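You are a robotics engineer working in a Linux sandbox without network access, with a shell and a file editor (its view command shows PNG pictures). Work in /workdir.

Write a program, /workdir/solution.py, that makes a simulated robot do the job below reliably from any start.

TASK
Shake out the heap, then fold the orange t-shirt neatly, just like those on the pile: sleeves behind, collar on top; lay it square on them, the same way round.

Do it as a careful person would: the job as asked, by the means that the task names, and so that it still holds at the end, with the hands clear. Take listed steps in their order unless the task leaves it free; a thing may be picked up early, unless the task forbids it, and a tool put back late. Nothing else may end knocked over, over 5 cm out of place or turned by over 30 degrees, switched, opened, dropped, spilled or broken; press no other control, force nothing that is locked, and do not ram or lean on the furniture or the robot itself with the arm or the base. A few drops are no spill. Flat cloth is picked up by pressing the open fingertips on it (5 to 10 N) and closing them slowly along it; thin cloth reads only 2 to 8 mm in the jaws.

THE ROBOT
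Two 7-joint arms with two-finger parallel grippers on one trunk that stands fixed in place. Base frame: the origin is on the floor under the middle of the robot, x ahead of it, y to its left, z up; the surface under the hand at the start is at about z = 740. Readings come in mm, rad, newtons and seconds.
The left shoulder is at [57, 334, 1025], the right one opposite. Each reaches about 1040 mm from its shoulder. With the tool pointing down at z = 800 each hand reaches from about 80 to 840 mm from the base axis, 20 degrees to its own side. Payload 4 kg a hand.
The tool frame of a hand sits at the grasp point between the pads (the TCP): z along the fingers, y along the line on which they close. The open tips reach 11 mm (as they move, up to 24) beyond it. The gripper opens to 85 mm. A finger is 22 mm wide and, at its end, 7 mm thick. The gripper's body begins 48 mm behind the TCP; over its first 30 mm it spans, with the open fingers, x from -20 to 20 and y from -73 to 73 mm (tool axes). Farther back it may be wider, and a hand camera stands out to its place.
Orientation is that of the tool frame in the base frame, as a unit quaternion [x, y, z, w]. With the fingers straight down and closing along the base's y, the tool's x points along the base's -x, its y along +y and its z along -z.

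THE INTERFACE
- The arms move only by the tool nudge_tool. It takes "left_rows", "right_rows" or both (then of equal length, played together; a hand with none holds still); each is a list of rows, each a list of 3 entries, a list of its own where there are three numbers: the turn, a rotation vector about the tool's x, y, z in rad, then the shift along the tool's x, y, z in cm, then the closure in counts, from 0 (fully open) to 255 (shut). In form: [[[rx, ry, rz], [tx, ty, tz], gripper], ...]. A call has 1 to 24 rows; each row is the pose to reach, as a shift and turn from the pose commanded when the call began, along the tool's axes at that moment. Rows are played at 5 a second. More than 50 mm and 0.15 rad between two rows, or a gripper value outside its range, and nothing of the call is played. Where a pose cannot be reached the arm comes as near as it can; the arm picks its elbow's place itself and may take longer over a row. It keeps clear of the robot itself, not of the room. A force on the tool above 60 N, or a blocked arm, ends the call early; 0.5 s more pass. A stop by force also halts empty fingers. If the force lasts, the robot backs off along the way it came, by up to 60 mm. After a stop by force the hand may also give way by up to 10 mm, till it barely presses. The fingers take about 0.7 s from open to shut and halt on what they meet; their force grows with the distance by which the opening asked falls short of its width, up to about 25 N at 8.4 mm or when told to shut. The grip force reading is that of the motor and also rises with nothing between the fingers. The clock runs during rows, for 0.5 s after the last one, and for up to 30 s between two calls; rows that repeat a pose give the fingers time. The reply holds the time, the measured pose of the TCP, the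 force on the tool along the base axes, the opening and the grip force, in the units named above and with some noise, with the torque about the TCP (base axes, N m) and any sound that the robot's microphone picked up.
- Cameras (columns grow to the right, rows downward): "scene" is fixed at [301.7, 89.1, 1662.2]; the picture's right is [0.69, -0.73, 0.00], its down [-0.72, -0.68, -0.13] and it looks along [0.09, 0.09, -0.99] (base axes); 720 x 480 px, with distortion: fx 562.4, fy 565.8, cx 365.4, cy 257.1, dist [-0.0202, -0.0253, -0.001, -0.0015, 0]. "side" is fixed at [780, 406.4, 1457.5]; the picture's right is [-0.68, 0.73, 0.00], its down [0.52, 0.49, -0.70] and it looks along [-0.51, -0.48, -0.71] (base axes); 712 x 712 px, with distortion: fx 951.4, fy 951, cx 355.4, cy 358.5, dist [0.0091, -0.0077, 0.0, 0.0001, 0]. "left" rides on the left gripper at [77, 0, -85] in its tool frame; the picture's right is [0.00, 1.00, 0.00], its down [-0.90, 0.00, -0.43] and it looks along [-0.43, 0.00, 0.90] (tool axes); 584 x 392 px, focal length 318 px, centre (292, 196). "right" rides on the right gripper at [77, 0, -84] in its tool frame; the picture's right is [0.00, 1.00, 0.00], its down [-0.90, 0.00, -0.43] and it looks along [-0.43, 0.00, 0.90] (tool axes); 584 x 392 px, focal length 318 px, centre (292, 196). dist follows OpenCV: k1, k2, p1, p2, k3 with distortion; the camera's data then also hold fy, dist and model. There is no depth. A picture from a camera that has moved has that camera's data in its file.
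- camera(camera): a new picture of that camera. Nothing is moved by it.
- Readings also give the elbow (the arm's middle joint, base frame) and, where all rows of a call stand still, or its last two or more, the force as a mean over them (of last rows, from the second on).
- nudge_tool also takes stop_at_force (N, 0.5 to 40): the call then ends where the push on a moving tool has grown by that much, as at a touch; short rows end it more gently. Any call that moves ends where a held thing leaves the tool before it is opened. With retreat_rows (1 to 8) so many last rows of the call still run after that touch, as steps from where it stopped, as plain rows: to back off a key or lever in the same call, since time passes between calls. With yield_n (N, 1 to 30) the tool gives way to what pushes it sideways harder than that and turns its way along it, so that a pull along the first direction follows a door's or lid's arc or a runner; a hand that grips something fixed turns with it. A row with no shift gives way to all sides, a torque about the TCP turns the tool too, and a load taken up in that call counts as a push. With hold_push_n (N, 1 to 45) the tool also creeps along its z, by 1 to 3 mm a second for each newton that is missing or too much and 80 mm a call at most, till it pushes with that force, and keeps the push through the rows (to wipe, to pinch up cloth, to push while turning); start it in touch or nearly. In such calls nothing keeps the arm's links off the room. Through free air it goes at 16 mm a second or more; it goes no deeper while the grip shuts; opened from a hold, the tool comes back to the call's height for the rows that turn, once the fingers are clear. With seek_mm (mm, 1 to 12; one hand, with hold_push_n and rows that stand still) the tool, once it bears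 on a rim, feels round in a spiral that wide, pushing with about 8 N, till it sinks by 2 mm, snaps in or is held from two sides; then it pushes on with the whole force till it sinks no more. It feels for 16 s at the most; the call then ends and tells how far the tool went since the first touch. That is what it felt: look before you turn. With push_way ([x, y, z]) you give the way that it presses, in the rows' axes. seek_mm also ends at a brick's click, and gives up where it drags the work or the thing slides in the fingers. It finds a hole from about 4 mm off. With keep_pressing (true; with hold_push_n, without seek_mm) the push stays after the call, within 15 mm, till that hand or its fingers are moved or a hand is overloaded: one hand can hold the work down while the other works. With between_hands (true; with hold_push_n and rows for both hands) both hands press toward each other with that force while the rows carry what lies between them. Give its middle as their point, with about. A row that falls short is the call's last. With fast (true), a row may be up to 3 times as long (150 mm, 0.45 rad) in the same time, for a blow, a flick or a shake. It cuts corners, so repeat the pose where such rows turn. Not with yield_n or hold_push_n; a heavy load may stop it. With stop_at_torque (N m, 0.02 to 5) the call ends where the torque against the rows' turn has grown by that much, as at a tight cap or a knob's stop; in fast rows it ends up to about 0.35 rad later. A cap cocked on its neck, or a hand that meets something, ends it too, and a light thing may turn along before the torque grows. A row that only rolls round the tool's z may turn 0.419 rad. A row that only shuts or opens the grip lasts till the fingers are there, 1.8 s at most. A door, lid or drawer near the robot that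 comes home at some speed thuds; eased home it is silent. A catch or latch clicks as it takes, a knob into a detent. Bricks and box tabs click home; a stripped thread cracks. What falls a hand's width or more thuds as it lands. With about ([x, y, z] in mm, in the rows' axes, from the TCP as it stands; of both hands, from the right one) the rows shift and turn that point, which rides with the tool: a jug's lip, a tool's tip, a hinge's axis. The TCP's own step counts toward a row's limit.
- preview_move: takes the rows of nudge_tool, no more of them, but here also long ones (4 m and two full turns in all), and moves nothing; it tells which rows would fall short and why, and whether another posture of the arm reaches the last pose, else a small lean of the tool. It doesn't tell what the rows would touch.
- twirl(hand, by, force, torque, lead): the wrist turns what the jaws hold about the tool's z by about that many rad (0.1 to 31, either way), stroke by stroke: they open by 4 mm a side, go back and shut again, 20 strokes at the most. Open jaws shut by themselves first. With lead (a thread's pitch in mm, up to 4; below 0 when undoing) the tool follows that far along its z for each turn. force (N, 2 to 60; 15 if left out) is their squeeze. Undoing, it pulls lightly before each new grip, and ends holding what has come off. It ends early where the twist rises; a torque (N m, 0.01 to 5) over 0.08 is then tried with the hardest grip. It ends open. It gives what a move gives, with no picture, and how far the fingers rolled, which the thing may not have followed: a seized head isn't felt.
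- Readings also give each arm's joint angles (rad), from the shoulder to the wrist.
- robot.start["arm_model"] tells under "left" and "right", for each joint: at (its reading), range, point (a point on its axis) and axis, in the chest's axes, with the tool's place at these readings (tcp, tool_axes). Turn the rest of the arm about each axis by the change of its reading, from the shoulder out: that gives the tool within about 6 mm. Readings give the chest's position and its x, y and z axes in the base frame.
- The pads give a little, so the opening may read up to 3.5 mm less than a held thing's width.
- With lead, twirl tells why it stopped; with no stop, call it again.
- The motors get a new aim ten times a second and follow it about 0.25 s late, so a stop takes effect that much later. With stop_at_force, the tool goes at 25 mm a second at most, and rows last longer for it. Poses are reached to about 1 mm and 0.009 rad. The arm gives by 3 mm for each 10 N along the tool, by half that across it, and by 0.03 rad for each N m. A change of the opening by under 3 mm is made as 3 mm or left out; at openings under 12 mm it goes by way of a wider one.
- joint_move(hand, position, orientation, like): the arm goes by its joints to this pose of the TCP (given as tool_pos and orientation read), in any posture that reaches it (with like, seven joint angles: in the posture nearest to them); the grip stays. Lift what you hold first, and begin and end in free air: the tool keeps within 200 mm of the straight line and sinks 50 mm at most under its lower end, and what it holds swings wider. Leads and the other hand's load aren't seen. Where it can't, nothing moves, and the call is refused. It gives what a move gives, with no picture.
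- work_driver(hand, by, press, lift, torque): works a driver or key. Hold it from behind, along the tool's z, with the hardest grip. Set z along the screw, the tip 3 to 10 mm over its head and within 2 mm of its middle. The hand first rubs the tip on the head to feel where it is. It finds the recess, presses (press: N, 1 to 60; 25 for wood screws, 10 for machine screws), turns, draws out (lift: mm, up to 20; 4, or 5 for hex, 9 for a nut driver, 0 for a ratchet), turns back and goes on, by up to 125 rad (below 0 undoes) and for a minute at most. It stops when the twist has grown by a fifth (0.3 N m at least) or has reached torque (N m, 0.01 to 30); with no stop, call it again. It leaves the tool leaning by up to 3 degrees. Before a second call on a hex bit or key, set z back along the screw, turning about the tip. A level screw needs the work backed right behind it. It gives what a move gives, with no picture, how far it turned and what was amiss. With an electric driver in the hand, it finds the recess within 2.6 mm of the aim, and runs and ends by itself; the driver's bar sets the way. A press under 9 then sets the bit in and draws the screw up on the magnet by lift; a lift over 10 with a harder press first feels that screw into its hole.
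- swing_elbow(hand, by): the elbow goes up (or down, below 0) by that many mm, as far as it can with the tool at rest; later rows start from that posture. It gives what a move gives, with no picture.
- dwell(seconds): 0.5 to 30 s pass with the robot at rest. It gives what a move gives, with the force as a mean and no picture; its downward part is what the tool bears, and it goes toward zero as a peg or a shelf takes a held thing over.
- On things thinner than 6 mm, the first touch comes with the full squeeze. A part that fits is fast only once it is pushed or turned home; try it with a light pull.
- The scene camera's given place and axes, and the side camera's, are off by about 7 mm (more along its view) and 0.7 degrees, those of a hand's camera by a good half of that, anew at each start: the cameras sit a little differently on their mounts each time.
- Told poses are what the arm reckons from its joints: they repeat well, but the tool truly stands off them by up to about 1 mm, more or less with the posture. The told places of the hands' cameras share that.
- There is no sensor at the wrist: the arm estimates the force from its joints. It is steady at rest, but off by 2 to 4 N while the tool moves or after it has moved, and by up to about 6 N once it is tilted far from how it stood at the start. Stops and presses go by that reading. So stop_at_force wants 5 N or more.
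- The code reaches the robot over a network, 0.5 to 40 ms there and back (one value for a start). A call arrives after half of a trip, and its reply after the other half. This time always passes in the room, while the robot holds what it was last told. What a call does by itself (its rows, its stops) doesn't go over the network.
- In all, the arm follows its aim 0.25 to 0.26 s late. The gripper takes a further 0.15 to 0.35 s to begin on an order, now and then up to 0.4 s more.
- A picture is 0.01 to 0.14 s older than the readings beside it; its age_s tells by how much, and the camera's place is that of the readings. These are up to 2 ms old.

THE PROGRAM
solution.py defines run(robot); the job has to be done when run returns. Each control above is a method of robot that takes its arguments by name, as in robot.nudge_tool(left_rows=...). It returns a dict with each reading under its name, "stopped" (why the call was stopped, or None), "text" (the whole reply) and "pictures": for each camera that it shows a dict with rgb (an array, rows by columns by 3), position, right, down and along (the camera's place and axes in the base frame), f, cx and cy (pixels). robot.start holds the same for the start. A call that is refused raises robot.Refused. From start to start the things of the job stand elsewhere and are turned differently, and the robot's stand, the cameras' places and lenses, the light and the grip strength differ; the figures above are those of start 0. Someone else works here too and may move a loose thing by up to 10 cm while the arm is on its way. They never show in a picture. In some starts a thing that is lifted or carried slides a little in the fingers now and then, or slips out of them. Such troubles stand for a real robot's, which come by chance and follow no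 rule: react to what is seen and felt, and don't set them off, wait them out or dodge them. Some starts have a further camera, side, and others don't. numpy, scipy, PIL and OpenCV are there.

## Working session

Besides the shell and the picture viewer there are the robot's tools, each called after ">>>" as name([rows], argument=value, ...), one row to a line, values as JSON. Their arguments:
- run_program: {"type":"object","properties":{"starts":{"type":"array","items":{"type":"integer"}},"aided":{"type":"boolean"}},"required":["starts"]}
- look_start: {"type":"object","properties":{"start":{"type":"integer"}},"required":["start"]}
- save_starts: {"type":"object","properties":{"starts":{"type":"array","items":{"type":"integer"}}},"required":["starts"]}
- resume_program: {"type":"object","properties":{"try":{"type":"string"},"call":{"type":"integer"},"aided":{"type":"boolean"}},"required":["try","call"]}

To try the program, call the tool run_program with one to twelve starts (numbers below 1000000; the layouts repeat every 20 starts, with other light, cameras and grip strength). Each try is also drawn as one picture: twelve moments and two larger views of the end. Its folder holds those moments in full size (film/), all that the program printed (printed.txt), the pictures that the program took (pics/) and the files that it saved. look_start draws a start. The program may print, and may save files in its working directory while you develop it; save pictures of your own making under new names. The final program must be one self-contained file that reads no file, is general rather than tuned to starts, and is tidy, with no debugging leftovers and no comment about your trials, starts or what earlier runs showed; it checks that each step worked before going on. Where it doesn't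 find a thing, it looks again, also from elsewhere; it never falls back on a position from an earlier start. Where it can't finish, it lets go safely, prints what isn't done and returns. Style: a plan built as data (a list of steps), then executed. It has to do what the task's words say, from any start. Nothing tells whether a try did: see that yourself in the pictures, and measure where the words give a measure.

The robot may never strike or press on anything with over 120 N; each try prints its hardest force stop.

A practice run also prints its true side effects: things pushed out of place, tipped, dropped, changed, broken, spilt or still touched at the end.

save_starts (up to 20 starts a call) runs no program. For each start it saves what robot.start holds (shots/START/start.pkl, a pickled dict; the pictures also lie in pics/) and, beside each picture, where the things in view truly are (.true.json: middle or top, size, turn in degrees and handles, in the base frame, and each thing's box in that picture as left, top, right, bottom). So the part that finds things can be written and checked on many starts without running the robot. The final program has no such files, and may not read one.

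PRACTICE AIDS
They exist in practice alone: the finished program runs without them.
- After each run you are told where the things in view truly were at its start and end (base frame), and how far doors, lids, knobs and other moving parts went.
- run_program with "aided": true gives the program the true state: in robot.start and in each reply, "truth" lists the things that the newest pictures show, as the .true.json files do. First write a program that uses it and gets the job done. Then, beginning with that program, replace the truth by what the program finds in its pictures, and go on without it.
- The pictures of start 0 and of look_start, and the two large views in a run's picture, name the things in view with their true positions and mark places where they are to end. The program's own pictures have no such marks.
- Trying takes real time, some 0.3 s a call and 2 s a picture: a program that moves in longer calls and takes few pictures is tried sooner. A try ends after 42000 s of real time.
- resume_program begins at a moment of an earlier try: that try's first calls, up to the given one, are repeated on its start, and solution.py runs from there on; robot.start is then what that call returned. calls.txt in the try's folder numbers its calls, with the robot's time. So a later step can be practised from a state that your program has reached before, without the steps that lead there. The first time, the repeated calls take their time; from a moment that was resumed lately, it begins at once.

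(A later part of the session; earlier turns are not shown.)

```bash
cd /workdir; cat src/a_geo.py src/b_arms.py
```

```text
import cv2
import numpy as np
from scipy import ndimage
from scipy.spatial.transform import Rotation

# ---------------------------------------------------------------- geometry
# A hand's pose is [x, y, z, yaw, lean_x, lean_y, opening]: the place of the
# fingertips, the bearing of the camera's side and the lean of the fingers away
# from straight down. The jaws close across the yaw.

TABLE = 740.0
HANDS = ("left", "right")
SIDE = {"left": 1, "right": -1}
OTHER = {"left": "right", "right": "left"}
SHOULDER = {hand: np.array([60.0, 330.0 * SIDE[hand], 1025.0]) for hand in HANDS}
UPPER_ARM, FOREARM, WRIST = 420.8, 314.3, 309.4
JOINT_LIMITS = np.array([3.05, 2.2, 3.05, 2.53, 3.05, 2.04, 3.05])
OPEN = 85.0
UP = np.array([0.0, 0.0, 1.0])


def norm(v):
    return np.linalg.norm(v, axis=-1)


def unit(v):
    return v / np.maximum(norm(v), 1e-9)[..., None]


def heading(angle):
    return np.stack([np.cos(angle), np.sin(angle)], -1)


def bearing(v):
    return np.arctan2(v[..., 1], v[..., 0])


def wrap(angle):
    return (angle + np.pi) % (2 * np.pi) - np.pi


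def place(frame, points):
    """Points given as (along, to the left of) a frame [x, y, angle], in base coordinates."""
    frame, points = np.asarray(frame, float), np.asarray(points, float)
    return (frame[..., :2] + points[..., :1] * heading(frame[..., 2])
            + points[..., 1:2] * heading(frame[..., 2] + np.pi / 2))


def local(frame, points):
    """The inverse of place."""
    return place([0, 0, -frame[2]], np.asarray(points, float)[..., :2] - frame[:2])


def turn(axis, angle):
    """Rotation matrices about the y (1) or z (2) axis."""
    i, j = (axis + 1) % 3, (axis + 2) % 3
    matrix = np.zeros(np.shape(angle) + (3, 3))
    matrix[..., axis, axis] = 1
    matrix[..., i, i] = matrix[..., j, j] = np.cos(angle)
    matrix[..., j, i] = np.sin(angle)
    matrix[..., i, j] = -matrix[..., j, i]
    return matrix


def tool_axes(pose):
    way = bearing(pose[..., 4:6])
    return (turn(2, way) @ turn(1, -norm(pose[..., 4:6])) @ turn(2, pose[..., 3] - way)) * [1, -1, -1]


def tip_length(opening):
    """How far the fingertips reach beyond the TCP."""
    return 24.3 - 57.15 * (1 - np.sqrt(1 - ((opening / 2 - 5) / 57.15) ** 2))


def tcp_of(pose):
    return pose[..., :3] - tool_axes(pose)[..., 2] * tip_length(pose[..., 6:7])


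def posture(hand, pose, swivel):
    """Joint angles, elbow and spare reach at these poses, the elbow swung out by swivel."""
    axes, shoulder, side = tool_axes(pose), SHOULDER[hand], SIDE[hand]
    wrist = tcp_of(pose) - WRIST * axes[..., 2]
    span, line = norm(wrist - shoulder), unit(wrist - shoulder)
    above = unit(UP - line * line[..., 2:])
    swivel = np.asarray(swivel, float)[..., None]
    bend = above * np.cos(swivel) + side * np.cross(above, line) * np.sin(swivel)
    cosine = np.clip((UPPER_ARM**2 + span**2 - FOREARM**2) / (2 * UPPER_ARM * span), -1, 1)[..., None]
    upper = line * cosine + bend * np.sqrt(1 - cosine**2)
    elbow = shoulder + UPPER_ARM * upper
    angles, link = [], np.eye(3)
    for way in (upper, unit(wrist - elbow), axes[..., 2]):
        way = np.einsum("...ji,...j->...i", link, way)
        angles += [bearing(way), np.arccos(np.clip(way[..., 2], -1, 1))]
        link = link @ turn(2, angles[-2]) @ turn(1, angles[-1])
    angles.append(bearing(np.einsum("...ji,...j->...i", link, -axes[..., 0])))
    joints = np.stack(angles, -1) * [-side, 1, side, 1, side, 1, side]
    backward = np.abs(joints[..., :1]) + np.abs(joints[..., 2:3]) > np.pi
    joints[..., :3] = np.where(backward, wrap(joints[..., :3] * [1, -1, 1] + [np.pi, 0, np.pi]), joints[..., :3])
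    return joints, elbow, UPPER_ARM + FOREARM - span


def strain(joints, spare):
    """0 for an easy posture, 1 or more for one that is too near a limit."""
    room = (JOINT_LIMITS - np.abs(joints)).min(-1)
    return np.maximum(np.maximum((0.5 - room) / 0.35, (60 - spare) / 45), 0)


TOOL_BALLS = np.array([[0, 0, 5, 20], [0, 0, -30, 32], [0, 30, -65, 36], [0, -30, -65, 36],
                       [70, 0, -100, 36], [0, 0, -120, 48], [0, 0, -180, 50], [0, 0, -245, 50]], float)
BALL_RADII = np.r_[TOOL_BALLS[:, 3], np.full(9, 55.0), np.full(3, 62.0)]


def arm_balls(hand, tcp, axes, elbow):
    """The middles of the balls that enclose an arm, from the fingers to the foot."""
    shoulder, wrist = SHOULDER[hand], tcp - WRIST * axes[..., 2]
    balls = [tcp + axes @ ball[:3] for ball in TOOL_BALLS]
    balls += [wrist + (elbow - wrist) * part for part in (0, 0.25, 0.5, 0.75)]
    balls += [elbow + (shoulder - elbow) * part for part in (0, 0.2, 0.4, 0.6, 0.8)]
    balls += [shoulder - UP * drop for drop in (0, 70, 140)]
    return np.stack(np.broadcast_arrays(*balls), -2)


def arm_gap(left, right):
    """The free distance between two arms' balls."""
    gaps = norm(left[..., :, None, :] - right[..., None, :, :]) - BALL_RADII[:, None] - BALL_RADII
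    return gaps.min((-1, -2))


# ------------------------------------------------------------------ motion

class Setback(Exception):
    """A step did not go as it should."""


def parked(hand):
    return np.array([380, 430 * SIDE[hand], 1080, 0, 0.3, 0, OPEN])


class Arms:
    """Moves the two hands and keeps their last readings."""

    def __init__(self, robot):
        self.robot, self.reading = robot, robot.start
        self.opening = dict.fromkeys(HANDS, OPEN)

    def read(self, hand, name):
        return np.array(self.reading[f"{hand}_{name}"], float)

    def axes(self, hand):
        return Rotation.from_quat(self.read(hand, "orientation")).as_matrix()

    def balls(self, hand):
        return arm_balls(hand, self.read(hand, "tool_pos"), self.axes(hand), self.read(hand, "elbow"))

    def pose(self, hand, near_yaw=0.0):
        axes, opening = self.axes(hand), self.opening[hand]
        lean = unit(axes[:2, 2]) * np.arccos(np.clip(-axes[2, 2], -1, 1))
        upright = Rotation.from_rotvec([-lean[1], lean[0], 0]).apply(axes[:, 0])
        tip = self.read(hand, "tool_pos") + axes[:, 2] * tip_length(opening)
        return np.r_[tip, near_yaw + wrap(bearing(upright) - near_yaw), lean, opening]

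    def rows(self, hand, poses):
        tcp, axes = self.read(hand, "tool_pos"), self.axes(hand)
        turns = Rotation.from_matrix(axes.T @ tool_axes(poses)).as_rotvec()
        shifts = (tcp_of(poses) - tcp) @ axes / 10
        closures = np.round(255 * (1 - poses[:, 6] / OPEN))
        return [[a.tolist(), b.tolist(), int(c)] for a, b, c in zip(turns, shifts, closures)]

    def move(self, paths, fast=False):
        """Takes each hand through its poses, the hands in step. Tells why it stopped, if it did."""
        paths = {hand: np.atleast_2d(path) for hand, path in paths.items()}
        paths = {hand: np.vstack([self.pose(hand, path[0, 3]), path]) for hand, path in paths.items()}
        counts = 1
        for path in paths.values():
            steps = np.diff(path, axis=0)
            turning = np.hypot(np.abs(steps[:, 3]) + 0.3 * norm(steps[:, 4:6]), norm(steps[:, 4:6]))
            needed = np.maximum(norm(np.diff(tcp_of(path), axis=0)) / 44, turning / 0.13) / (3 if fast else 1)
            counts = np.maximum(counts, np.ceil(needed).astype(int))
        marks = np.concatenate([leg + np.arange(1, n + 1) / n for leg, n in enumerate(counts)])
        for first in range(0, len(marks), 24):
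            poses = {hand: np.stack([np.interp(marks[first:first + 24], np.arange(len(path)), column)
                                     for column in path.T], -1) for hand, path in paths.items()}
            try:
                self.reading = self.robot.nudge_tool(
                    fast=fast, **{f"{hand}_rows": self.rows(hand, part) for hand, part in poses.items()})
            except self.robot.Refused as refusal:
                return f"refused: {refusal}"
            self.opening.update({hand: part[-1, 6] for hand, part in poses.items()})
            if self.reading["stopped"]:
                return self.reading["stopped"]
            if any(self.miss(hand, part[-1]) > 25 for hand, part in poses.items()):
                return "a hand fell short"
        return None

    def miss(self, hand, pose):
        """How far a hand is from a pose, a turn of 0.01 rad counting as 1 mm."""
        off = Rotation.from_matrix(self.axes(hand).T @ tool_axes(pose)).magnitude()
        return norm(self.read(hand, "tool_pos") - tcp_of(pose)) + 100 * off

    def travel(self, hand, pose, swivel=0.4, slack=60):
        """Takes an empty hand through free air to a pose, with its elbow within slack of its place."""
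        joints, elbow, _ = posture(hand, pose, swivel)

        def there():
            return self.miss(hand, pose) < 8 and norm(self.read(hand, "elbow") - elbow) < slack

        if not there() and abs(joints[6] - self.read(hand, "joint angles")[6]) < 2.0:
            self.move({hand: [pose, pose]}, fast=True)
        if not there():
            try:
                self.reading = self.robot.joint_move(
                    hand=hand, position=tcp_of(pose).tolist(), like=joints.tolist(),
                    orientation=Rotation.from_matrix(tool_axes(pose)).as_quat().tolist())
            except self.robot.Refused as refusal:
                raise Setback(f"the {hand} arm found no way: {refusal}")
        if self.opening[hand] != pose[6]:
            self.move({hand: pose})

    def park(self, hand):
        self.travel(hand, parked(hand), slack=400)
```

```bash
cd /workdir; cat src/c_see.py src/d_plan.py src/e_do.py
```

```text
# ------------------------------------------------------------------ seeing
# Pictures are redrawn from above on one grid that covers the robot's reach.

CELL = 2.0
GRID = np.stack(np.meshgrid(np.arange(0, 1200, CELL), np.arange(-1100, 1100, CELL), indexing="ij"), -1)
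CAMERA_ON_TOOL = np.array([77.0, 0.0, -85.0])
CAMERA_TILT = 0.445
OWN_FINGERS = [np.array([[x, side * y, z] for x in xs for y in ys for z in zs], float)
               for side in (-1, 1)
               for xs, ys, zs in (((-13, 13), (40, 54), (-30, 13)), ((-20, 20), (38, 76), (-60, -28)))]


def project(picture, points):
    """The pixels at which a picture shows these points; far outside it for those it cannot show."""
    offset = points - picture["position"]
    depth = np.maximum(offset @ picture["along"], 1.0)
    x, y = offset @ picture["right"] / depth, offset @ picture["down"] / depth
    if "dist" in picture:
        k1, k2, p1, p2, k3 = picture["dist"]
        r2 = np.minimum(x * x + y * y, 1.2)
        gain = 1 + r2 * (k1 + r2 * (k2 + r2 * k3))
        x, y = (x * gain + 2 * p1 * x * y + p2 * (r2 + 2 * x * x),
                y * gain + 2 * p2 * x * y + p1 * (r2 + 2 * y * y))
    pixels = np.stack([picture["f"] * x + picture["cx"], picture.get("fy", picture["f"]) * y + picture["cy"]], -1)
    return np.clip(pixels, -9999, 9999)


class View:
    """A picture, with the parts that the robot itself hides marked."""

    def __init__(self, picture, arms, camera):
        self.picture = {key: np.asarray(value) for key, value in picture.items()}
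        self.clear = np.ones(self.picture["rgb"].shape[:2], np.uint8)
        for hand in HANDS:
            balls = list(zip(arms.balls(hand), BALL_RADII))
            if hand == camera:
                balls = balls[len(TOOL_BALLS) + 1:]
                for box in OWN_FINGERS:
                    self.hide(arms.read(hand, "tool_pos") + box @ arms.axes(hand).T)
            else:
                balls.append((arms.read(hand, "tool_pos") - 15 * arms.axes(hand)[:, 2], 62))
            ring = heading(np.arange(12) * np.pi / 6) @ np.array([self.picture["right"], self.picture["down"]])
            for middle, radius in balls:
                if (middle - self.picture["position"]) @ self.picture["along"] > radius:
                    self.hide(middle + ring * radius * 1.3)

    def hide(self, points):
        cv2.fillConvexPoly(self.clear, cv2.convexHull(project(self.picture, points).astype(np.int32)), 0)

    def overhead(self, height=3.0, points=GRID):
        """The colours of these points at a height over the table, and which of them are in view."""
        points = np.concatenate([points, np.full(points.shape[:-1] + (1,), TABLE + height)], -1)
        pixels = project(self.picture, points).astype(np.float32)
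        colours = cv2.remap(self.picture["rgb"], pixels, None, cv2.INTER_LINEAR, borderMode=cv2.BORDER_REPLICATE)
        seen = cv2.remap(self.clear, pixels, None, cv2.INTER_NEAREST) > 0
        return colours.astype(np.float32) + 2, seen


def is_orange(colours):
    red, green, blue = np.moveaxis(colours, -1, 0)
    return (blue < 0.5 * red) & (green < 0.86 * red) & (green > 0.45 * red) & (green > 1.2 * blue) & (red > 30)


def is_teal(colours):
    red, green, blue = np.moveaxis(colours, -1, 0)
    return (red < 0.78 * green) & (blue < 1.15 * green) & (blue > 0.75 * green) & (green > 30)


def disc(radius):
    size = 2 * int(round(radius / CELL)) + 1
    return cv2.getStructuringElement(cv2.MORPH_ELLIPSE, (size, size))


def morph(mask, kind, radius):
    return cv2.morphologyEx(mask.astype(np.uint8), kind, disc(radius)) > 0


def largest(mask, least=0.0):
    """The largest connected part of a mask, its holes filled; None if it is under least mm²."""
    labels, count = ndimage.label(mask)
    sizes = np.bincount(labels.ravel(), minlength=2)[1:] * CELL**2
    return ndimage.binary_fill_holes(labels == 1 + sizes.argmax()) if count and sizes.max() >= least else None


def eye_pose(hand, target, height):
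    """A pose from which the hand's camera looks down on a place, its own fingers out of the way."""
    offset = target - SHOULDER[hand][:2]
    way, out = bearing(offset), np.clip(norm(offset) - 0.15 * height, 400, 620)
    lean = CAMERA_TILT + np.arctan2(norm(offset) - out, height) - 0.15
    pose = np.r_[SHOULDER[hand][:2] + out * heading(way), TABLE + height, way, lean * heading(way), OPEN]
    pose[:3] += tool_axes(pose) @ (UP * tip_length(OPEN) - CAMERA_ON_TOOL)
    return pose


def sort_surfaces(colours, seen, known):
    """The bare table in a view (even, grey and joined to what is known of it), and how coloured and light all is."""
    shade = cv2.GaussianBlur(np.log(colours + 10), (0, 0), 1.0)
    even = seen & (np.hypot(*np.gradient(shade, CELL, axis=(0, 1))).max(-1) < 0.014)
    tint = shade - shade.mean(-1, keepdims=True)
    sample = tint[even & known & (colours.max(-1) < 250)]
    colouring = np.minimum(norm(tint), norm(tint - (np.median(sample, axis=0) if len(sample) else 0)))
    labels, count = ndimage.label(morph(even & (colouring < 0.08), cv2.MORPH_OPEN, 10))
    shares = np.bincount(labels[known], minlength=count + 1)
    shares[0] = 0
    belongs = (shares >= max(shares.max(), 1)) | (shares > 0.6 * np.bincount(labels.ravel()))
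    table = morph(morph(belongs[labels], cv2.MORPH_CLOSE, 10), cv2.MORPH_DILATE, 4)
    lightness = shade.mean(-1)
    return table, colouring, lightness - (np.median(lightness[table]) if table.any() else 0)


def clearance(mask):
    """For each cell, how far it lies inside the mask; below 0 outside it."""
    inside, outside = (cv2.distanceTransform(m.astype(np.uint8), cv2.DIST_L2, 5) for m in (mask, ~mask))
    return np.clip((inside - outside) * CELL, -500, 500)


def sample(field, points):
    index = np.round((points[..., :2] - GRID[0, 0]) / CELL).astype(int)
    return field[np.clip(index[..., 0], 0, field.shape[0] - 1), np.clip(index[..., 1], 0, field.shape[1] - 1)]


class Chart:
    """Where the table is free and where other things stand; the newest view of a thing counts."""

    def __init__(self):
        self.votes = np.zeros(GRID.shape[:2], int)
        self.coloured = np.zeros(GRID.shape[:2], bool)
        self.dark = np.zeros(GRID.shape[:2], bool)
        self.to_things = self.room = None

    def update(self, view, shirt):
        colours, seen = view.overhead(0.0)
        around = morph(shirt, cv2.MORPH_DILATE, 80)
        seen &= ~(morph(morph(is_orange(colours), cv2.MORPH_OPEN, 6), cv2.MORPH_DILATE, 16) & around)
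        known = self.votes > 0 if self.votes.any() else around
        table, colouring, lightness = sort_surfaces(colours, seen, known)
        judged = morph(seen, cv2.MORPH_ERODE, 10)
        self.votes += judged * np.where(table, 1, -1)
        self.coloured = np.where(judged, ~table & (colouring > 0.16), self.coloured)
        self.dark = np.where(judged, ~table & (lightness < -0.55), self.dark)
        top = np.zeros(GRID.shape[:2], np.uint8)
        bare = largest(morph(self.votes > 0, cv2.MORPH_OPEN, 16))
        if bare is not None:
            cv2.fillConvexPoly(top, cv2.convexHull(cv2.findNonZero(bare.astype(np.uint8))), 1)
        things = morph(self.coloured | (self.dark & (top > 0)), cv2.MORPH_OPEN, 8)
        self.to_things = clearance(~ndimage.binary_fill_holes(morph(things, cv2.MORPH_CLOSE, 40)))
        self.room = np.minimum(clearance(top > 0), self.to_things)


# ---------------------------------------------------------------- planning
# A track is what one hand's fingertips have to do: rows of
# [x, y, height over the table, bearing of the pinched ridge, opening, grounded].
# Where it is grounded both fingertips have to meet the table alike.

WRIST_TO_TIP = WRIST + 24
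EASY_SPAN = 680.0
THING_HEIGHT = 85.0
NO_WAY = 100.0


def lean_needed(hand, track, way):
    """The least lean toward a bearing that brings the wrist within easy reach."""
    offset, rise = track[..., :2] - SHOULDER[hand][:2], TABLE + track[..., 2] - SHOULDER[hand][2]
    ahead = np.maximum((offset * heading(way)).sum(-1), 1.0)
    excess = (norm(offset)**2 + rise**2 + WRIST_TO_TIP**2 - EASY_SPAN**2) / (2 * WRIST_TO_TIP)
    lean = np.arcsin(np.clip(excess / np.hypot(ahead, rise), -1, 1)) + np.arctan2(rise, ahead)
    return np.clip(np.maximum(lean, (track[..., 2] - 220) / 450), 0, np.where(track[..., 2] < 120, 1.05, 1.5))


def follow(hand, track, twist, slant):
    """The poses for a track, with the hand twisted off the ridge and slanted toward its camera."""
    yaw = track[..., 3] + twist
    way = np.where(track[..., 5] > 0, yaw, bearing(track[..., :2] - SHOULDER[hand][:2]))
    lean = lean_needed(hand, track, way)[..., None] * heading(way) + np.asarray(slant)[..., None] * heading(yaw)
    height = TABLE + track[..., 2] + 10 * np.sin(norm(lean))
    return np.stack(np.broadcast_arrays(track[..., 0], track[..., 1], height, yaw,
                                        lean[..., 0], lean[..., 1], track[..., 4]), -1)


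STYLES = np.array([(twist, slant, swivel) for twist in np.arange(-12, 12) * np.pi / 12
                   for slant in (0, -0.3, 0.3) for swivel in (0.45, 0.0, 0.9)])


def styles_for(hand, track, fussiness, chart, keep=12):
    """The best ways for one hand to follow a track: their costs, styles and arm balls."""
    twist, slant, swivel = STYLES.T[..., None]
    poses = follow(hand, track, twist, slant)
    joints, elbows, spare = posture(hand, poses, swivel)
    balls = arm_balls(hand, tcp_of(poses), tool_axes(poses), elbows)
    worst = strain(joints, spare).max(-1)
    swing = np.abs(np.diff(joints[..., 4:], axis=1)).max((1, 2))
    low = balls[..., 2] - BALL_RADII - TABLE
    crowding = np.minimum(BALL_RADII - sample(chart.to_things, balls), THING_HEIGHT - low).max((1, 2))
    cost = (fussiness * np.sin(twist[:, 0])**2 + 0.3 * np.abs(slant[:, 0]) + 0.2 * np.abs(swivel[:, 0] - 0.45)
            + (norm(poses[..., 4:6]) * track[:, 5]).max(-1)**4 + 2 * worst**2 + 0.1 * np.abs(joints[..., 6]).max(-1)
            + (np.maximum(crowding, 0) / 25)**2 + NO_WAY * ((worst > 1) | (swing > 2) | (low[..., 2:].min((1, 2)) < 0)))
    best = np.argsort(cost)[:keep]
    return cost[best], STYLES[best], balls[best]


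def share_out(tracks, fussiness, chart, orders=(HANDS, HANDS[::-1])):
    """Gives two tracks to the hands. Returns the cost and, by hand, its track and style."""
    best = NO_WAY, None
    for order in orders:
        given = dict(zip(order, tracks))
        if any((norm(track[:, :2] - SHOULDER[hand][:2]) > 1060).any() for hand, track in given.items()):
            continue
        (left_costs, left_styles, left_balls), (right_costs, right_styles, right_balls) = (
            styles_for(hand, given[hand], fussiness, chart) for hand in HANDS)
        gaps = arm_gap(left_balls[:, None], right_balls).min(-1)
        costs = left_costs[:, None] + right_costs + (np.maximum(50 - gaps, 0) / 30)**2 + NO_WAY * (gaps < 10)
        i, j = np.unravel_index(costs.argmin(), costs.shape)
        if costs[i, j] < best[0]:
            best = costs[i, j], {"left": (given["left"], left_styles[i]), "right": (given["right"], right_styles[j])}
    return best


def give_to_one(track, fussiness, chart):
    """Gives a track to the hand that follows it best. Returns the cost and the job."""
    best = NO_WAY, None
    for hand in HANDS:
        costs, styles, _ = styles_for(hand, track, fussiness, chart, keep=1)
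        if costs[0] < best[0]:
            best = costs[0], {hand: (track, styles[0])}
    return best


# ---------------------------------------------------------------- handling
# A job gives each working hand its track and the style in which it follows it.

HOVER = 110.0


def track_in(frame, rows):
    """Rows of [along, left, height, ridge, opening, grounded] in a frame, as a track."""
    rows = np.array(rows, float)
    return np.c_[place(frame, rows[:, :2]), rows[:, 2], rows[:, 3] + frame[2], rows[:, 4:]]


def poses_of(job, rows=slice(None)):
    return {hand: follow(hand, track[rows], *style[:2]) for hand, (track, style) in job.items()}


def raised(pose, rise, opening=None):
    return np.r_[pose[:2], pose[2] + rise, pose[3:6], pose[6] if opening is None else opening]


def approach(arms, job):
    """Brings the hands over the starts of their tracks, the one that is out already first."""
    starts = poses_of(job, 0)
    for hand in sorted(HANDS, key=lambda hand: (hand in job, -arms.miss(hand, parked(hand)))):
        if hand in job:
            arms.travel(hand, raised(starts[hand], HOVER), job[hand][1][2])
        else:
            arms.park(hand)


def press(arms, job):
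    """Sets the open fingertips down on the cloth."""
    starts = poses_of(job, 0)
    trouble = arms.move({hand: [raised(pose, rise) for rise in (30, 14, 3, 0)] for hand, pose in starts.items()})
    if trouble:
        raise Setback(f"the fingers did not get down on the cloth: {trouble}")


def pinch(arms, job):
    """Closes the pressed fingertips along the cloth and makes sure that they hold it."""
    arms.move({hand: [raised(pose, rise, 0) for rise in (1.5, 1.8, 2.1)] for hand, pose in poses_of(job, 0).items()})


def carry(arms, job, rows=slice(1, None)):
    trouble = arms.move(poses_of(job, rows))
    if trouble:
        raise Setback(f"the cloth did not come along: {trouble}")


def let_go(arms, away, opening=30):
    """Opens the fingers and draws each hand up and away by its shift."""
    paths = {}
    for hand, shift in away.items():
        pose, shift = arms.pose(hand), np.r_[shift, np.zeros(5)]
        paths[hand] = [raised(pose, rise, max(opening, pose[6])) + part * shift
                       for rise, part in ((1, 0), (2, 0), (3, 0), (25, 0.5), (HOVER, 1))]
    if arms.move(paths):
        arms.move({hand: path[-1] for hand, path in paths.items()})


def arc(frame, start, end, ridge, opening, rise, landing, steps=8):
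    """The track that pinches the cloth at one place of a frame and turns it over to another."""
    start, end, time = np.array(start, float), np.array(end, float), np.linspace(0, 1, steps + 1)[1:]
    part = 0.25 * (1 - np.cos(np.pi * time)) + 0.5 * time
    heights = 2 + landing * time + rise * norm(end - start) / 2 * np.sin(np.pi * time)
    return track_in(frame, [[*start, 0, ridge, opening, 1]]
                    + [[*(start + p * (end - start)), h, ridge, 0, 0] for p, h in zip(part, heights)])
```

```bash
cd /workdir; for f in dbg x1 x2 x3 x4 s1 off charts p0 p1 p2 show top util; do echo "#### $f"; cat dev/$f.py; done
```

```text
#### dbg


import time, pickle
_log=open('log.txt','w'); _t=[time.time()]
def print(*a): _log.write(' '.join(map(str,a))+'\n'); _log.flush()
np.set_printoptions(suppress=True,linewidth=200,precision=2)
def show(arms,tag=''):
    l=arms.reading; t=time.time(); d=t-_t[0]; _t[0]=t
    print(f'[{d:3.0f}]',tag,'t',l['time_s'],*[f"{h[0]} p{np.round(arms.pose(h)[:3]).astype(int)} F{l[h+'_ft_force']} w{l[h+'_width']}" for h in HANDS])
def shirt_truth(rep):
    t=rep.get('truth')
    if isinstance(t,dict): t=t.get('things',t)
    for k in t or []:
        if 'orange' in k['name']: return k
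def snap(arms,*cams):
    k=None
    for c in cams: k=shirt_truth(arms.robot.camera(camera=c)) or k
    if k: print('   truth',np.array(k['own_corners'],int).tolist(),'neck',k['neck'],'open',k['lies_open'],'top',k['top_z'])
    return k
def tframe(k):
    H=np.array(k['own_corners'][0][:2]); N=np.array(k['neck'][:2]); al=bearing(N-H)-np.arctan2(158,418)
    return np.r_[H+158*heading(al+np.pi/2),al]
def peek(arms,P,hand='right',H=480):
    arms.park(OTHER[hand]); arms.travel(hand,eye_pose(hand,np.asarray(P,float),H),slack=400); return snap(arms,hand)
class NoChart: to_things=np.full(GRID.shape[:2],500.); room=to_things
def fix(arms):
    for h in HANDS: arms.opening[h]=float(np.clip(arms.read(h,'width'),0,85))
def slide_track(f0,f1,pt,h,w=80,n=6,rot=1.0):
    out=[]
    for t in np.linspace(0,1,n+1):
        mid=place(f0,pt)*(1-t)+place(f1,pt)*t
        out.append([*mid,h,f0[2]+rot*(f1[2]-f0[2])*t+np.pi/2,w,1])
    return np.array(out)
def about(f,pt,d,da): 
    m=place(f,pt)+d; return np.r_[place(np.r_[m,f[2]+da],-np.array(pt,float)),f[2]+da]
def do_slide(arms,job):
    approach(arms,job); show(arms,'hover'); press(arms,job); show(arms,'pressed'); carry(arms,job); show(arms,'slid'); snap(arms,'side')
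    let_go(arms,{h:np.zeros(2) for h in job})
#### x1
def run(robot):
    arms=Arms(robot); fix(arms); f=np.array([270.,-14,np.radians(2.9)])
    for g,ridge in ((1,(np.pi/2,np.pi/2)),(-1,(-np.pi/4,np.pi/4))):
        tr=[arc(f,(22,g*148),(22,g*52),ridge[0],32,0.85,8),arc(f,(330,g*(168 if g>0 else 180)),(330,g*(32 if g>0 else 20)),ridge[1],32,0.85,8)]
        c,job=share_out(tr,20,NoChart); print(c,{h:j[1] for h,j in job.items()})
        approach(arms,job); show(arms,'hover'); press(arms,job); show(arms,'pressed'); pinch(arms,job); show(arms,'pinched'); snap(arms,'side')
        carry(arms,job); show(arms,'over'); let_go(arms,{h:-g*50*heading(f[2]+np.pi/2) for h in HANDS}); show(arms,'free')
        peek(arms,place(f,[210,0])); snap(arms,'side')
#### x2
def run(robot):
    arms=Arms(robot); fix(arms); f=np.array([270.,-14,np.radians(2.9)]); pt=(225,-10)
    f1=about(f,pt,np.array([130,0]),np.radians(40))
    c,job=give_to_one(slide_track(f,f1,pt,0.5),20,NoChart); print(c,{h:j[1] for h,j in job.items()})
    do_slide(arms,job); peek(arms,place(f1,pt))
    f2=about(f1,pt,np.array([-60,0]),np.radians(-50))
    c,job=share_out([slide_track(f1,f2,p,0.5,w=60) for p in ((90,-10),(330,-10))],0.5,NoChart); print(c,{h:j[1] for h,j in job.items()})
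    do_slide(arms,job); peek(arms,place(f2,pt))
#### x3
def run(robot):
    arms=Arms(robot); fix(arms); f=np.array([272.,-5,0.]); pt=(225,0)
    f1=about(f,pt,np.array([20,60]),np.radians(0))
    c,job=give_to_one(slide_track(f,f1,pt,2.0),20,NoChart); print(c,{h:j[1] for h,j in job.items()})
    do_slide(arms,job); peek(arms,place(f1,pt))
    f2=about(f1,pt,np.array([30,-30]),np.radians(-45))
    c,job=give_to_one(slide_track(f1,f2,pt,2.0,n=10),20,NoChart); print(c,{h:j[1] for h,j in job.items()})
    do_slide(arms,job); peek(arms,place(f2,pt))
    f3=about(f2,pt,np.array([0,0]),np.radians(45))
    c,job=share_out([slide_track(f2,f3,p,2.0,w=70) for p in ((85,0),(345,0))],3,NoChart); print(c,{h:j[1] for h,j in job.items()})
    do_slide(arms,job); peek(arms,place(f3,pt))
#### x4
def half_track(f,top,s,ridge,D,w):
    rows=[[top,s,0,ridge,w,1]]
    r=(top-8)/2
    for t in np.linspace(0,1,11)[1:]:
        p=0.25*(1-np.cos(np.pi*t))+0.5*t
        rows.append([top-2*r*p+D*min(1,t*4)+0,s,5+16*t+0.8*r*np.sin(np.pi*t),ridge,0,0])
    return track_in(f,rows)
def run(robot):
    arms=Arms(robot); fix(arms); f=np.array([272.,-2,0.])
    tr=[half_track(f,400,g*55,g*np.radians(-35),0,32) for g in (1,-1)]
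    for t in tr: t[1:,0]+=np.array([50,85,85,80,70,60,60,60,60,60])
    c,job=share_out(tr,20,NoChart,[HANDS]); print(c,{h:j[1] for h,j in job.items()})
    approach(arms,job); show(arms,'hover'); press(arms,job); show(arms,'pressed'); pinch(arms,job); show(arms,'pinched'); snap(arms,'side')
    carry(arms,job,slice(1,4)); snap(arms,'side'); carry(arms,job,slice(4,None)); show(arms,'over'); snap(arms,'side')
    let_go(arms,{h:-40*heading(f[2]) for h in HANDS},22); show(arms,'free')
    peek(arms,place(f,[170,0]),H=420); snap(arms,'side')
#### s1
def run(robot):
    arms=Arms(robot); views=[]
    for c,p in robot.start['pictures'].items(): views.append(View(p,arms,c))
    best=None
    for v in views:
        col,seen=v.overhead(30); m=largest(morph(is_orange(col)&seen,cv2.MORPH_OPEN,6),6000)
        if m is not None and (best is None or m.sum()>best.sum()): best=m
    heap=GRID[best].mean(0); print('heap',heap)
    for off in ((0,0),(-120,260),(220,200),(220,-250),(-120,-330)):
        hand=min(HANDS,key=lambda h:norm(heap-SHOULDER[h][:2]))
        T=place(np.r_[heap,bearing(heap)],off); T[0]=max(T[0],250)
        hand=min(HANDS,key=lambda h:norm(T-SHOULDER[h][:2]))
        arms.park(OTHER[hand]); show(arms,'parked')
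        q=eye_pose(hand,T,600); arms.travel(hand,q,slack=400); show(arms,'look')
        print(hand,T,q,arms.read(hand,'joint angles'),posture(hand,q,0.4)[0])
        rep=robot.camera(camera=hand); views.append(View(rep['pictures'][hand],arms,hand))
        if 'truth' in rep: views[-1].truth=rep['truth']
    pickle.dump([v.__dict__ for v in views],open('views.pkl','wb'))
    for h in HANDS: arms.park(h)
    show(arms,'end')
#### off
import sys,glob,pickle,os,json,time
sys.path.insert(0,'/workdir/dev')
from util import save,tile
for _f in sorted(glob.glob('/workdir/src/[a-y]_*.py')): exec(compile(open(_f).read(),_f,'exec'))
np.set_printoptions(suppress=True,linewidth=200,precision=2)
def loadviews(d,name='views.pkl'):
    out=[]
    for dd in pickle.load(open(f'{d}/{name}','rb')):
        v=View.__new__(View); v.__dict__.update(dd); out.append(v)
    return out
def up(im): return np.ascontiguousarray(np.clip(im,0,255).astype(np.uint8)[::-1,::-1])
def px(p): 
    p=np.asarray(p,float); return np.round(np.stack([(GRID[0,-1,1]-p[...,1])/CELL,(GRID[-1,0,0]-p[...,0])/CELL],-1)).astype(np.int32)
def rundir(i): return sorted(d for d in glob.glob(f'/workdir/runs/*_start{i}') if os.path.exists(d+'/views.pkl'))[-1]
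#### charts
exec(open('/workdir/dev/off.py').read())
ims=[]
for i in range(20):
    vs=loadviews(rundir(i)); ch=Chart(); mos=np.zeros(GRID.shape[:2]+(3,),np.float32)
    col,seen=vs[0].overhead(30); shirt=largest(morph(is_orange(col)&seen,cv2.MORPH_OPEN,6),6000)
    t=time.time()
    for v in vs[4:]:
        ch.update(v,shirt); col,seen=v.overhead(0); mos[seen]=col[seen]
    pickle.dump((ch.__dict__,mos.astype(np.uint8)),open(f'/workdir/view/chart{i}.pkl','wb'))
    f=ch.room>0
    mos[f]=mos[f]*0.7+np.array([0,70,0]); th=ch.to_things<0; mos[th]=mos[th]*0.5+np.array([120,0,60])
    ims.append(up(mos))
print(time.time()-t)
save('/workdir/view/a.png',tile(ims,4,(440,240)))
#### p0
exec(open('/workdir/dev/off.py').read())
def chart(i):
    c=Chart(); d,mos=pickle.load(open(f'/workdir/view/chart{i}.pkl','rb')); c.__dict__.update(d); return c,mos
def track(frame,rows):
    r=np.array(rows,float); return np.c_[place(frame,r[:,:2]),r[:,2],r[:,3]+frame[2],r[:,4:]]
def side(f,g): return [track(f,[[a,g*s0,0,0,36,1],[a,g*(s0+s1)/2,45,0,0,0],[a,g*s1,10,0,0,0]]) for a,s0,s1 in ((20,148,58),(330,168,38))]
def half(f): return [track(f,[[400,s,0,np.pi/2,40,1],[200,s,160,np.pi/2,0,0],[0,s,25,np.pi/2,0,0]]) for s in (62,-62)]
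def lay(f): return [track(f,[[a,s,z,np.pi/2,0,0] for a,z in ((430,430),(200,140),(12,14))]) for s in (145,-145)]
FLAT=np.array([(a,s) for a,w in ((0,160),(130,160),(260,170),(300,215),(350,215),(400,110),(425,50)) for s in (-w,0,w)],float)
STRIP=np.array([(a,s) for a in (0,140,280,425) for s in (-95,0,95)],float)
if __name__=='__main__':
  i=int(sys.argv[1]); ch,mos=chart(i)
  F=np.stack(np.meshgrid(np.arange(100,1000,40.),np.arange(-900,900,40.),np.radians(np.arange(-180,180,15.)),indexing='ij'),-1).reshape(-1,3)
  def ok(shape,m):
    P=place(F[:,None],shape); mid=place(F,[210,0])
    return (sample(ch.room,P).min(-1)>m)&(np.maximum(*[norm(mid-SHOULDER[h][:2]) for h in HANDS])<1060)
  A=F[ok(FLAT,0)]; B=F[ok(STRIP,5)]
  print(len(A),len(B)); t=time.time()
  for f in A[::max(1,len(A)//10)]: share_out(side(f,1),1,ch)
  print((time.time()-t)/10)
#### p1
__name__='x'; exec(open('/workdir/dev/p0.py').read())
def tabframe(ch):
    m=(ch.room>0)|(ch.to_things<0)&False
    return None
for i in map(int,sys.argv[1:]):
    ch,mos=chart(i); t=time.time()
    F=np.stack(np.meshgrid(np.arange(100,1000,30.),np.arange(-900,900,30.),np.radians(np.arange(-180,180,12.)),indexing='ij'),-1).reshape(-1,3)
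    P=place(F[:,None],FLAT); mid=place(F,[210,0])
    rm=sample(ch.room,P).min(-1)
    k=(rm>-12)&(np.maximum(*[norm(mid-SHOULDER[h][:2]) for h in HANDS])<1060); A=F[k]; rm=rm[k]
    C=np.array([[share_out(lay(f),0,ch,[HANDS])[0],share_out(side(f,1),1,ch)[0],share_out(side(f,-1),1,ch)[0],share_out(half(f),2,ch)[0]] for f in A])
    pickle.dump((A,C,rm),open(f'/workdir/view/C{i}.pkl','wb'))
    print(i,len(A),'feasible',(C<99).sum(0),f'{time.time()-t:.0f}s')
    for name,cols in (('all',[0,1,2,3]),('lay+sides',[0,1,2]),('lay+L',[0,1]),('lay+R',[0,2]),('sides+half',[1,2,3])):
        s=C[:,cols].sum(1)+(np.maximum(15-rm,0)/20)**2; j=s.argmin()
        if s[j]<99: print('   ',name,(s<99).sum(),A[j,:2],round(np.degrees(A[j,2])),C[j],round(rm[j]))
        if name=='all' and s[j]<6: break
#### p2
__name__='x'; exec(open('/workdir/dev/p0.py').read())
BODY=np.array([(a,s) for a,w in ((0,160),(130,160),(260,165),(330,185),(400,110),(425,50)) for s in (-w,0,w)],float)
for i in map(int,sys.argv[1:]):
    ch,mos=chart(i); t=time.time()
    F=np.stack(np.meshgrid(np.arange(100,1000,25.),np.arange(-900,900,25.),np.radians(np.arange(-180,180,10.)),indexing='ij'),-1).reshape(-1,3)
    mid=place(F,[210,0]); F=F[np.maximum(*[norm(mid-SHOULDER[h][:2]) for h in HANDS])<1060]
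    rm=sample(ch.room,place(F[:,None],BODY)).min(-1); rs=sample(ch.room,place(F[:,None],STRIP)).min(-1)
    A=F[rm>0]; B=F[rs>0]; rm=rm[rm>0]
    cl=np.array([share_out(lay(f),0,ch,[HANDS])[0] for f in A]); k=cl<99; A,cl,rm=A[k],cl[k],rm[k]
    B=B[np.isin(B[:,2],A[:,2])]
    chf=np.array([share_out(half(f),2,ch)[0] for f in B]); k=chf<99; B,chf=B[k],chf[k]
    D=norm(A[:,None,:2]-B[:,:2]); tot=cl[:,None]+chf+D/60+100*(A[:,None,2]!=B[:,2])+(np.maximum(15-rm,0)/15)[:,None]**2
    print(i,len(A),len(B),f'{time.time()-t:.0f}s')
    for name,tt in (('slide',tot),('none',tot+100*(D>0))):
        a,b=np.unravel_index(tt.argmin(),tt.shape)
        if tt[a,b]>99: print('   ',name,'-'); continue
        c,job=share_out(half(B[b]),2,ch)
        print('   ',name,A[a,:2],round(np.degrees(A[a,2])),'room',round(rm[a]),'lay',round(cl[a],2),'shift',B[b,:2]-A[a,:2],'half',round(chf[b],2),{h[0]:j[1] for h,j in job.items()},'sides',[round(share_out(side(A[a],g),1,ch)[0],2) for g in (1,-1)])
#### show
import sys; sys.path.insert(0,'/workdir/dev')
from util import *
import os
d=sys.argv[1] if os.path.isdir(sys.argv[1]) else sorted(glob.glob('/workdir/runs/*'),key=os.path.getmtime)[-1]
cols=int(sys.argv[2]) if len(sys.argv)>2 else 4
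pat=sys.argv[3].split(',') if len(sys.argv)>3 else ['']
fs=[f for f in sorted(glob.glob(d+'/pics/*.png')) if '000_' not in f and any(p in os.path.basename(f) for p in pat)]
W=min(1800//cols,720); H=W*3//4; ims=[]
for f in fs:
    im=cv2.imread(f)[:,:,::-1]; s=min(W/im.shape[1],H/im.shape[0]); im=cv2.resize(im,None,fx=s,fy=s,interpolation=cv2.INTER_AREA if s<1 else cv2.INTER_CUBIC)
    o=np.zeros((H,W,3),np.uint8); o[:min(H,im.shape[0]),:min(W,im.shape[1])]=im[:H,:W]
    cv2.putText(o,os.path.basename(f)[:-4],(3,16),0,0.55,(255,0,0),2); ims.append(o)
if ims: save('/workdir/view/a.png',tile(ims,cols))
print(d)
if os.path.exists(d+'/log.txt') and len(sys.argv)<5: print(open(d+'/log.txt').read())
#### top
import sys; sys.path.insert(0,'/workdir/dev')
from util import *
def gridtop(f,x0,x1,y0,y1,z=743,res=0.8,grid=50):
    t=np.ascontiguousarray(topview(loadpic(f),x0,x1,y0,y1,z,res))
    if grid:
        o=t.copy()
        for x in range(int(np.ceil(x0/grid))*grid,int(x1),grid): r=int((x1-x)/res); cv2.line(o,(0,r),(t.shape[1],r),(0,0,255),1); cv2.putText(t,str(x),(0,r),0,0.4,(255,0,0),1)
        for y in range(int(np.ceil(y0/grid))*grid,int(y1),grid): c=int((y1-y)/res); cv2.line(o,(c,0),(c,t.shape[0]),(0,0,255),1); cv2.putText(t,str(y),(c,10),0,0.4,(255,0,0),1)
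        t=cv2.addWeighted(t,0.75,o,0.25,0)
    return t
if __name__=='__main__':
    a=sys.argv; box=[float(v) for v in a[1].split(',')]
    save('/workdir/view/a.png',np.hstack([gridtop(f,*box) for f in a[2:]]))
#### util
import numpy as np, cv2, pickle, json, glob
def project(pic, P):
    P=np.asarray(P,float)
    d=P-np.asarray(pic['position'],float)
    x=d@np.asarray(pic['right']); y=d@np.asarray(pic['down']); z=d@np.asarray(pic['along'])
    zz=np.where(z>1,z,np.nan)
    x=x/zz; y=y/zz
    if 'dist' in pic:
        k1,k2,p1,p2,k3=pic['dist']
        r2=x*x+y*y
        r2=np.where(r2<1.2,r2,np.nan)
        g=1+k1*r2+k2*r2**2+k3*r2**3
        x,y=x*g+2*p1*x*y+p2*(r2+2*x*x), y*g+p1*(r2+2*y*y)+2*p2*x*y
    return np.stack([pic['f']*x+pic['cx'], pic.get('fy',pic['f'])*y+pic['cy']],-1)
def topview(pic,x0,x1,y0,y1,z=740,res=2.0):
    xs=np.arange(x1,x0,-res); ys=np.arange(y1,y0,-res)
    X,Y=np.meshgrid(xs,ys,indexing='ij')
    uv=project(pic,np.stack([X,Y,np.full_like(X,z)],-1))
    uv=np.nan_to_num(uv,nan=-10).astype(np.float32)
    return cv2.remap(pic['rgb'],uv[...,0],uv[...,1],cv2.INTER_LINEAR)
def loadpic(path):
    path=path[:-4] if path.endswith('.png') else path
    p=json.load(open(path+'.json'))
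    p['rgb']=cv2.imread(path+'.png')[:,:,::-1].copy()
    return p
def save(path,rgb): cv2.imwrite(path,np.ascontiguousarray(rgb[:,:,::-1]))
def tile(ims,cols,size=None):
    if size: ims=[cv2.resize(i,size,interpolation=cv2.INTER_AREA) for i in ims]
    ims=list(ims)
    while len(ims)%cols: ims.append(np.zeros_like(ims[0]))
    return np.vstack([np.hstack(ims[r:r+cols]) for r in range(0,len(ims),cols)])
```

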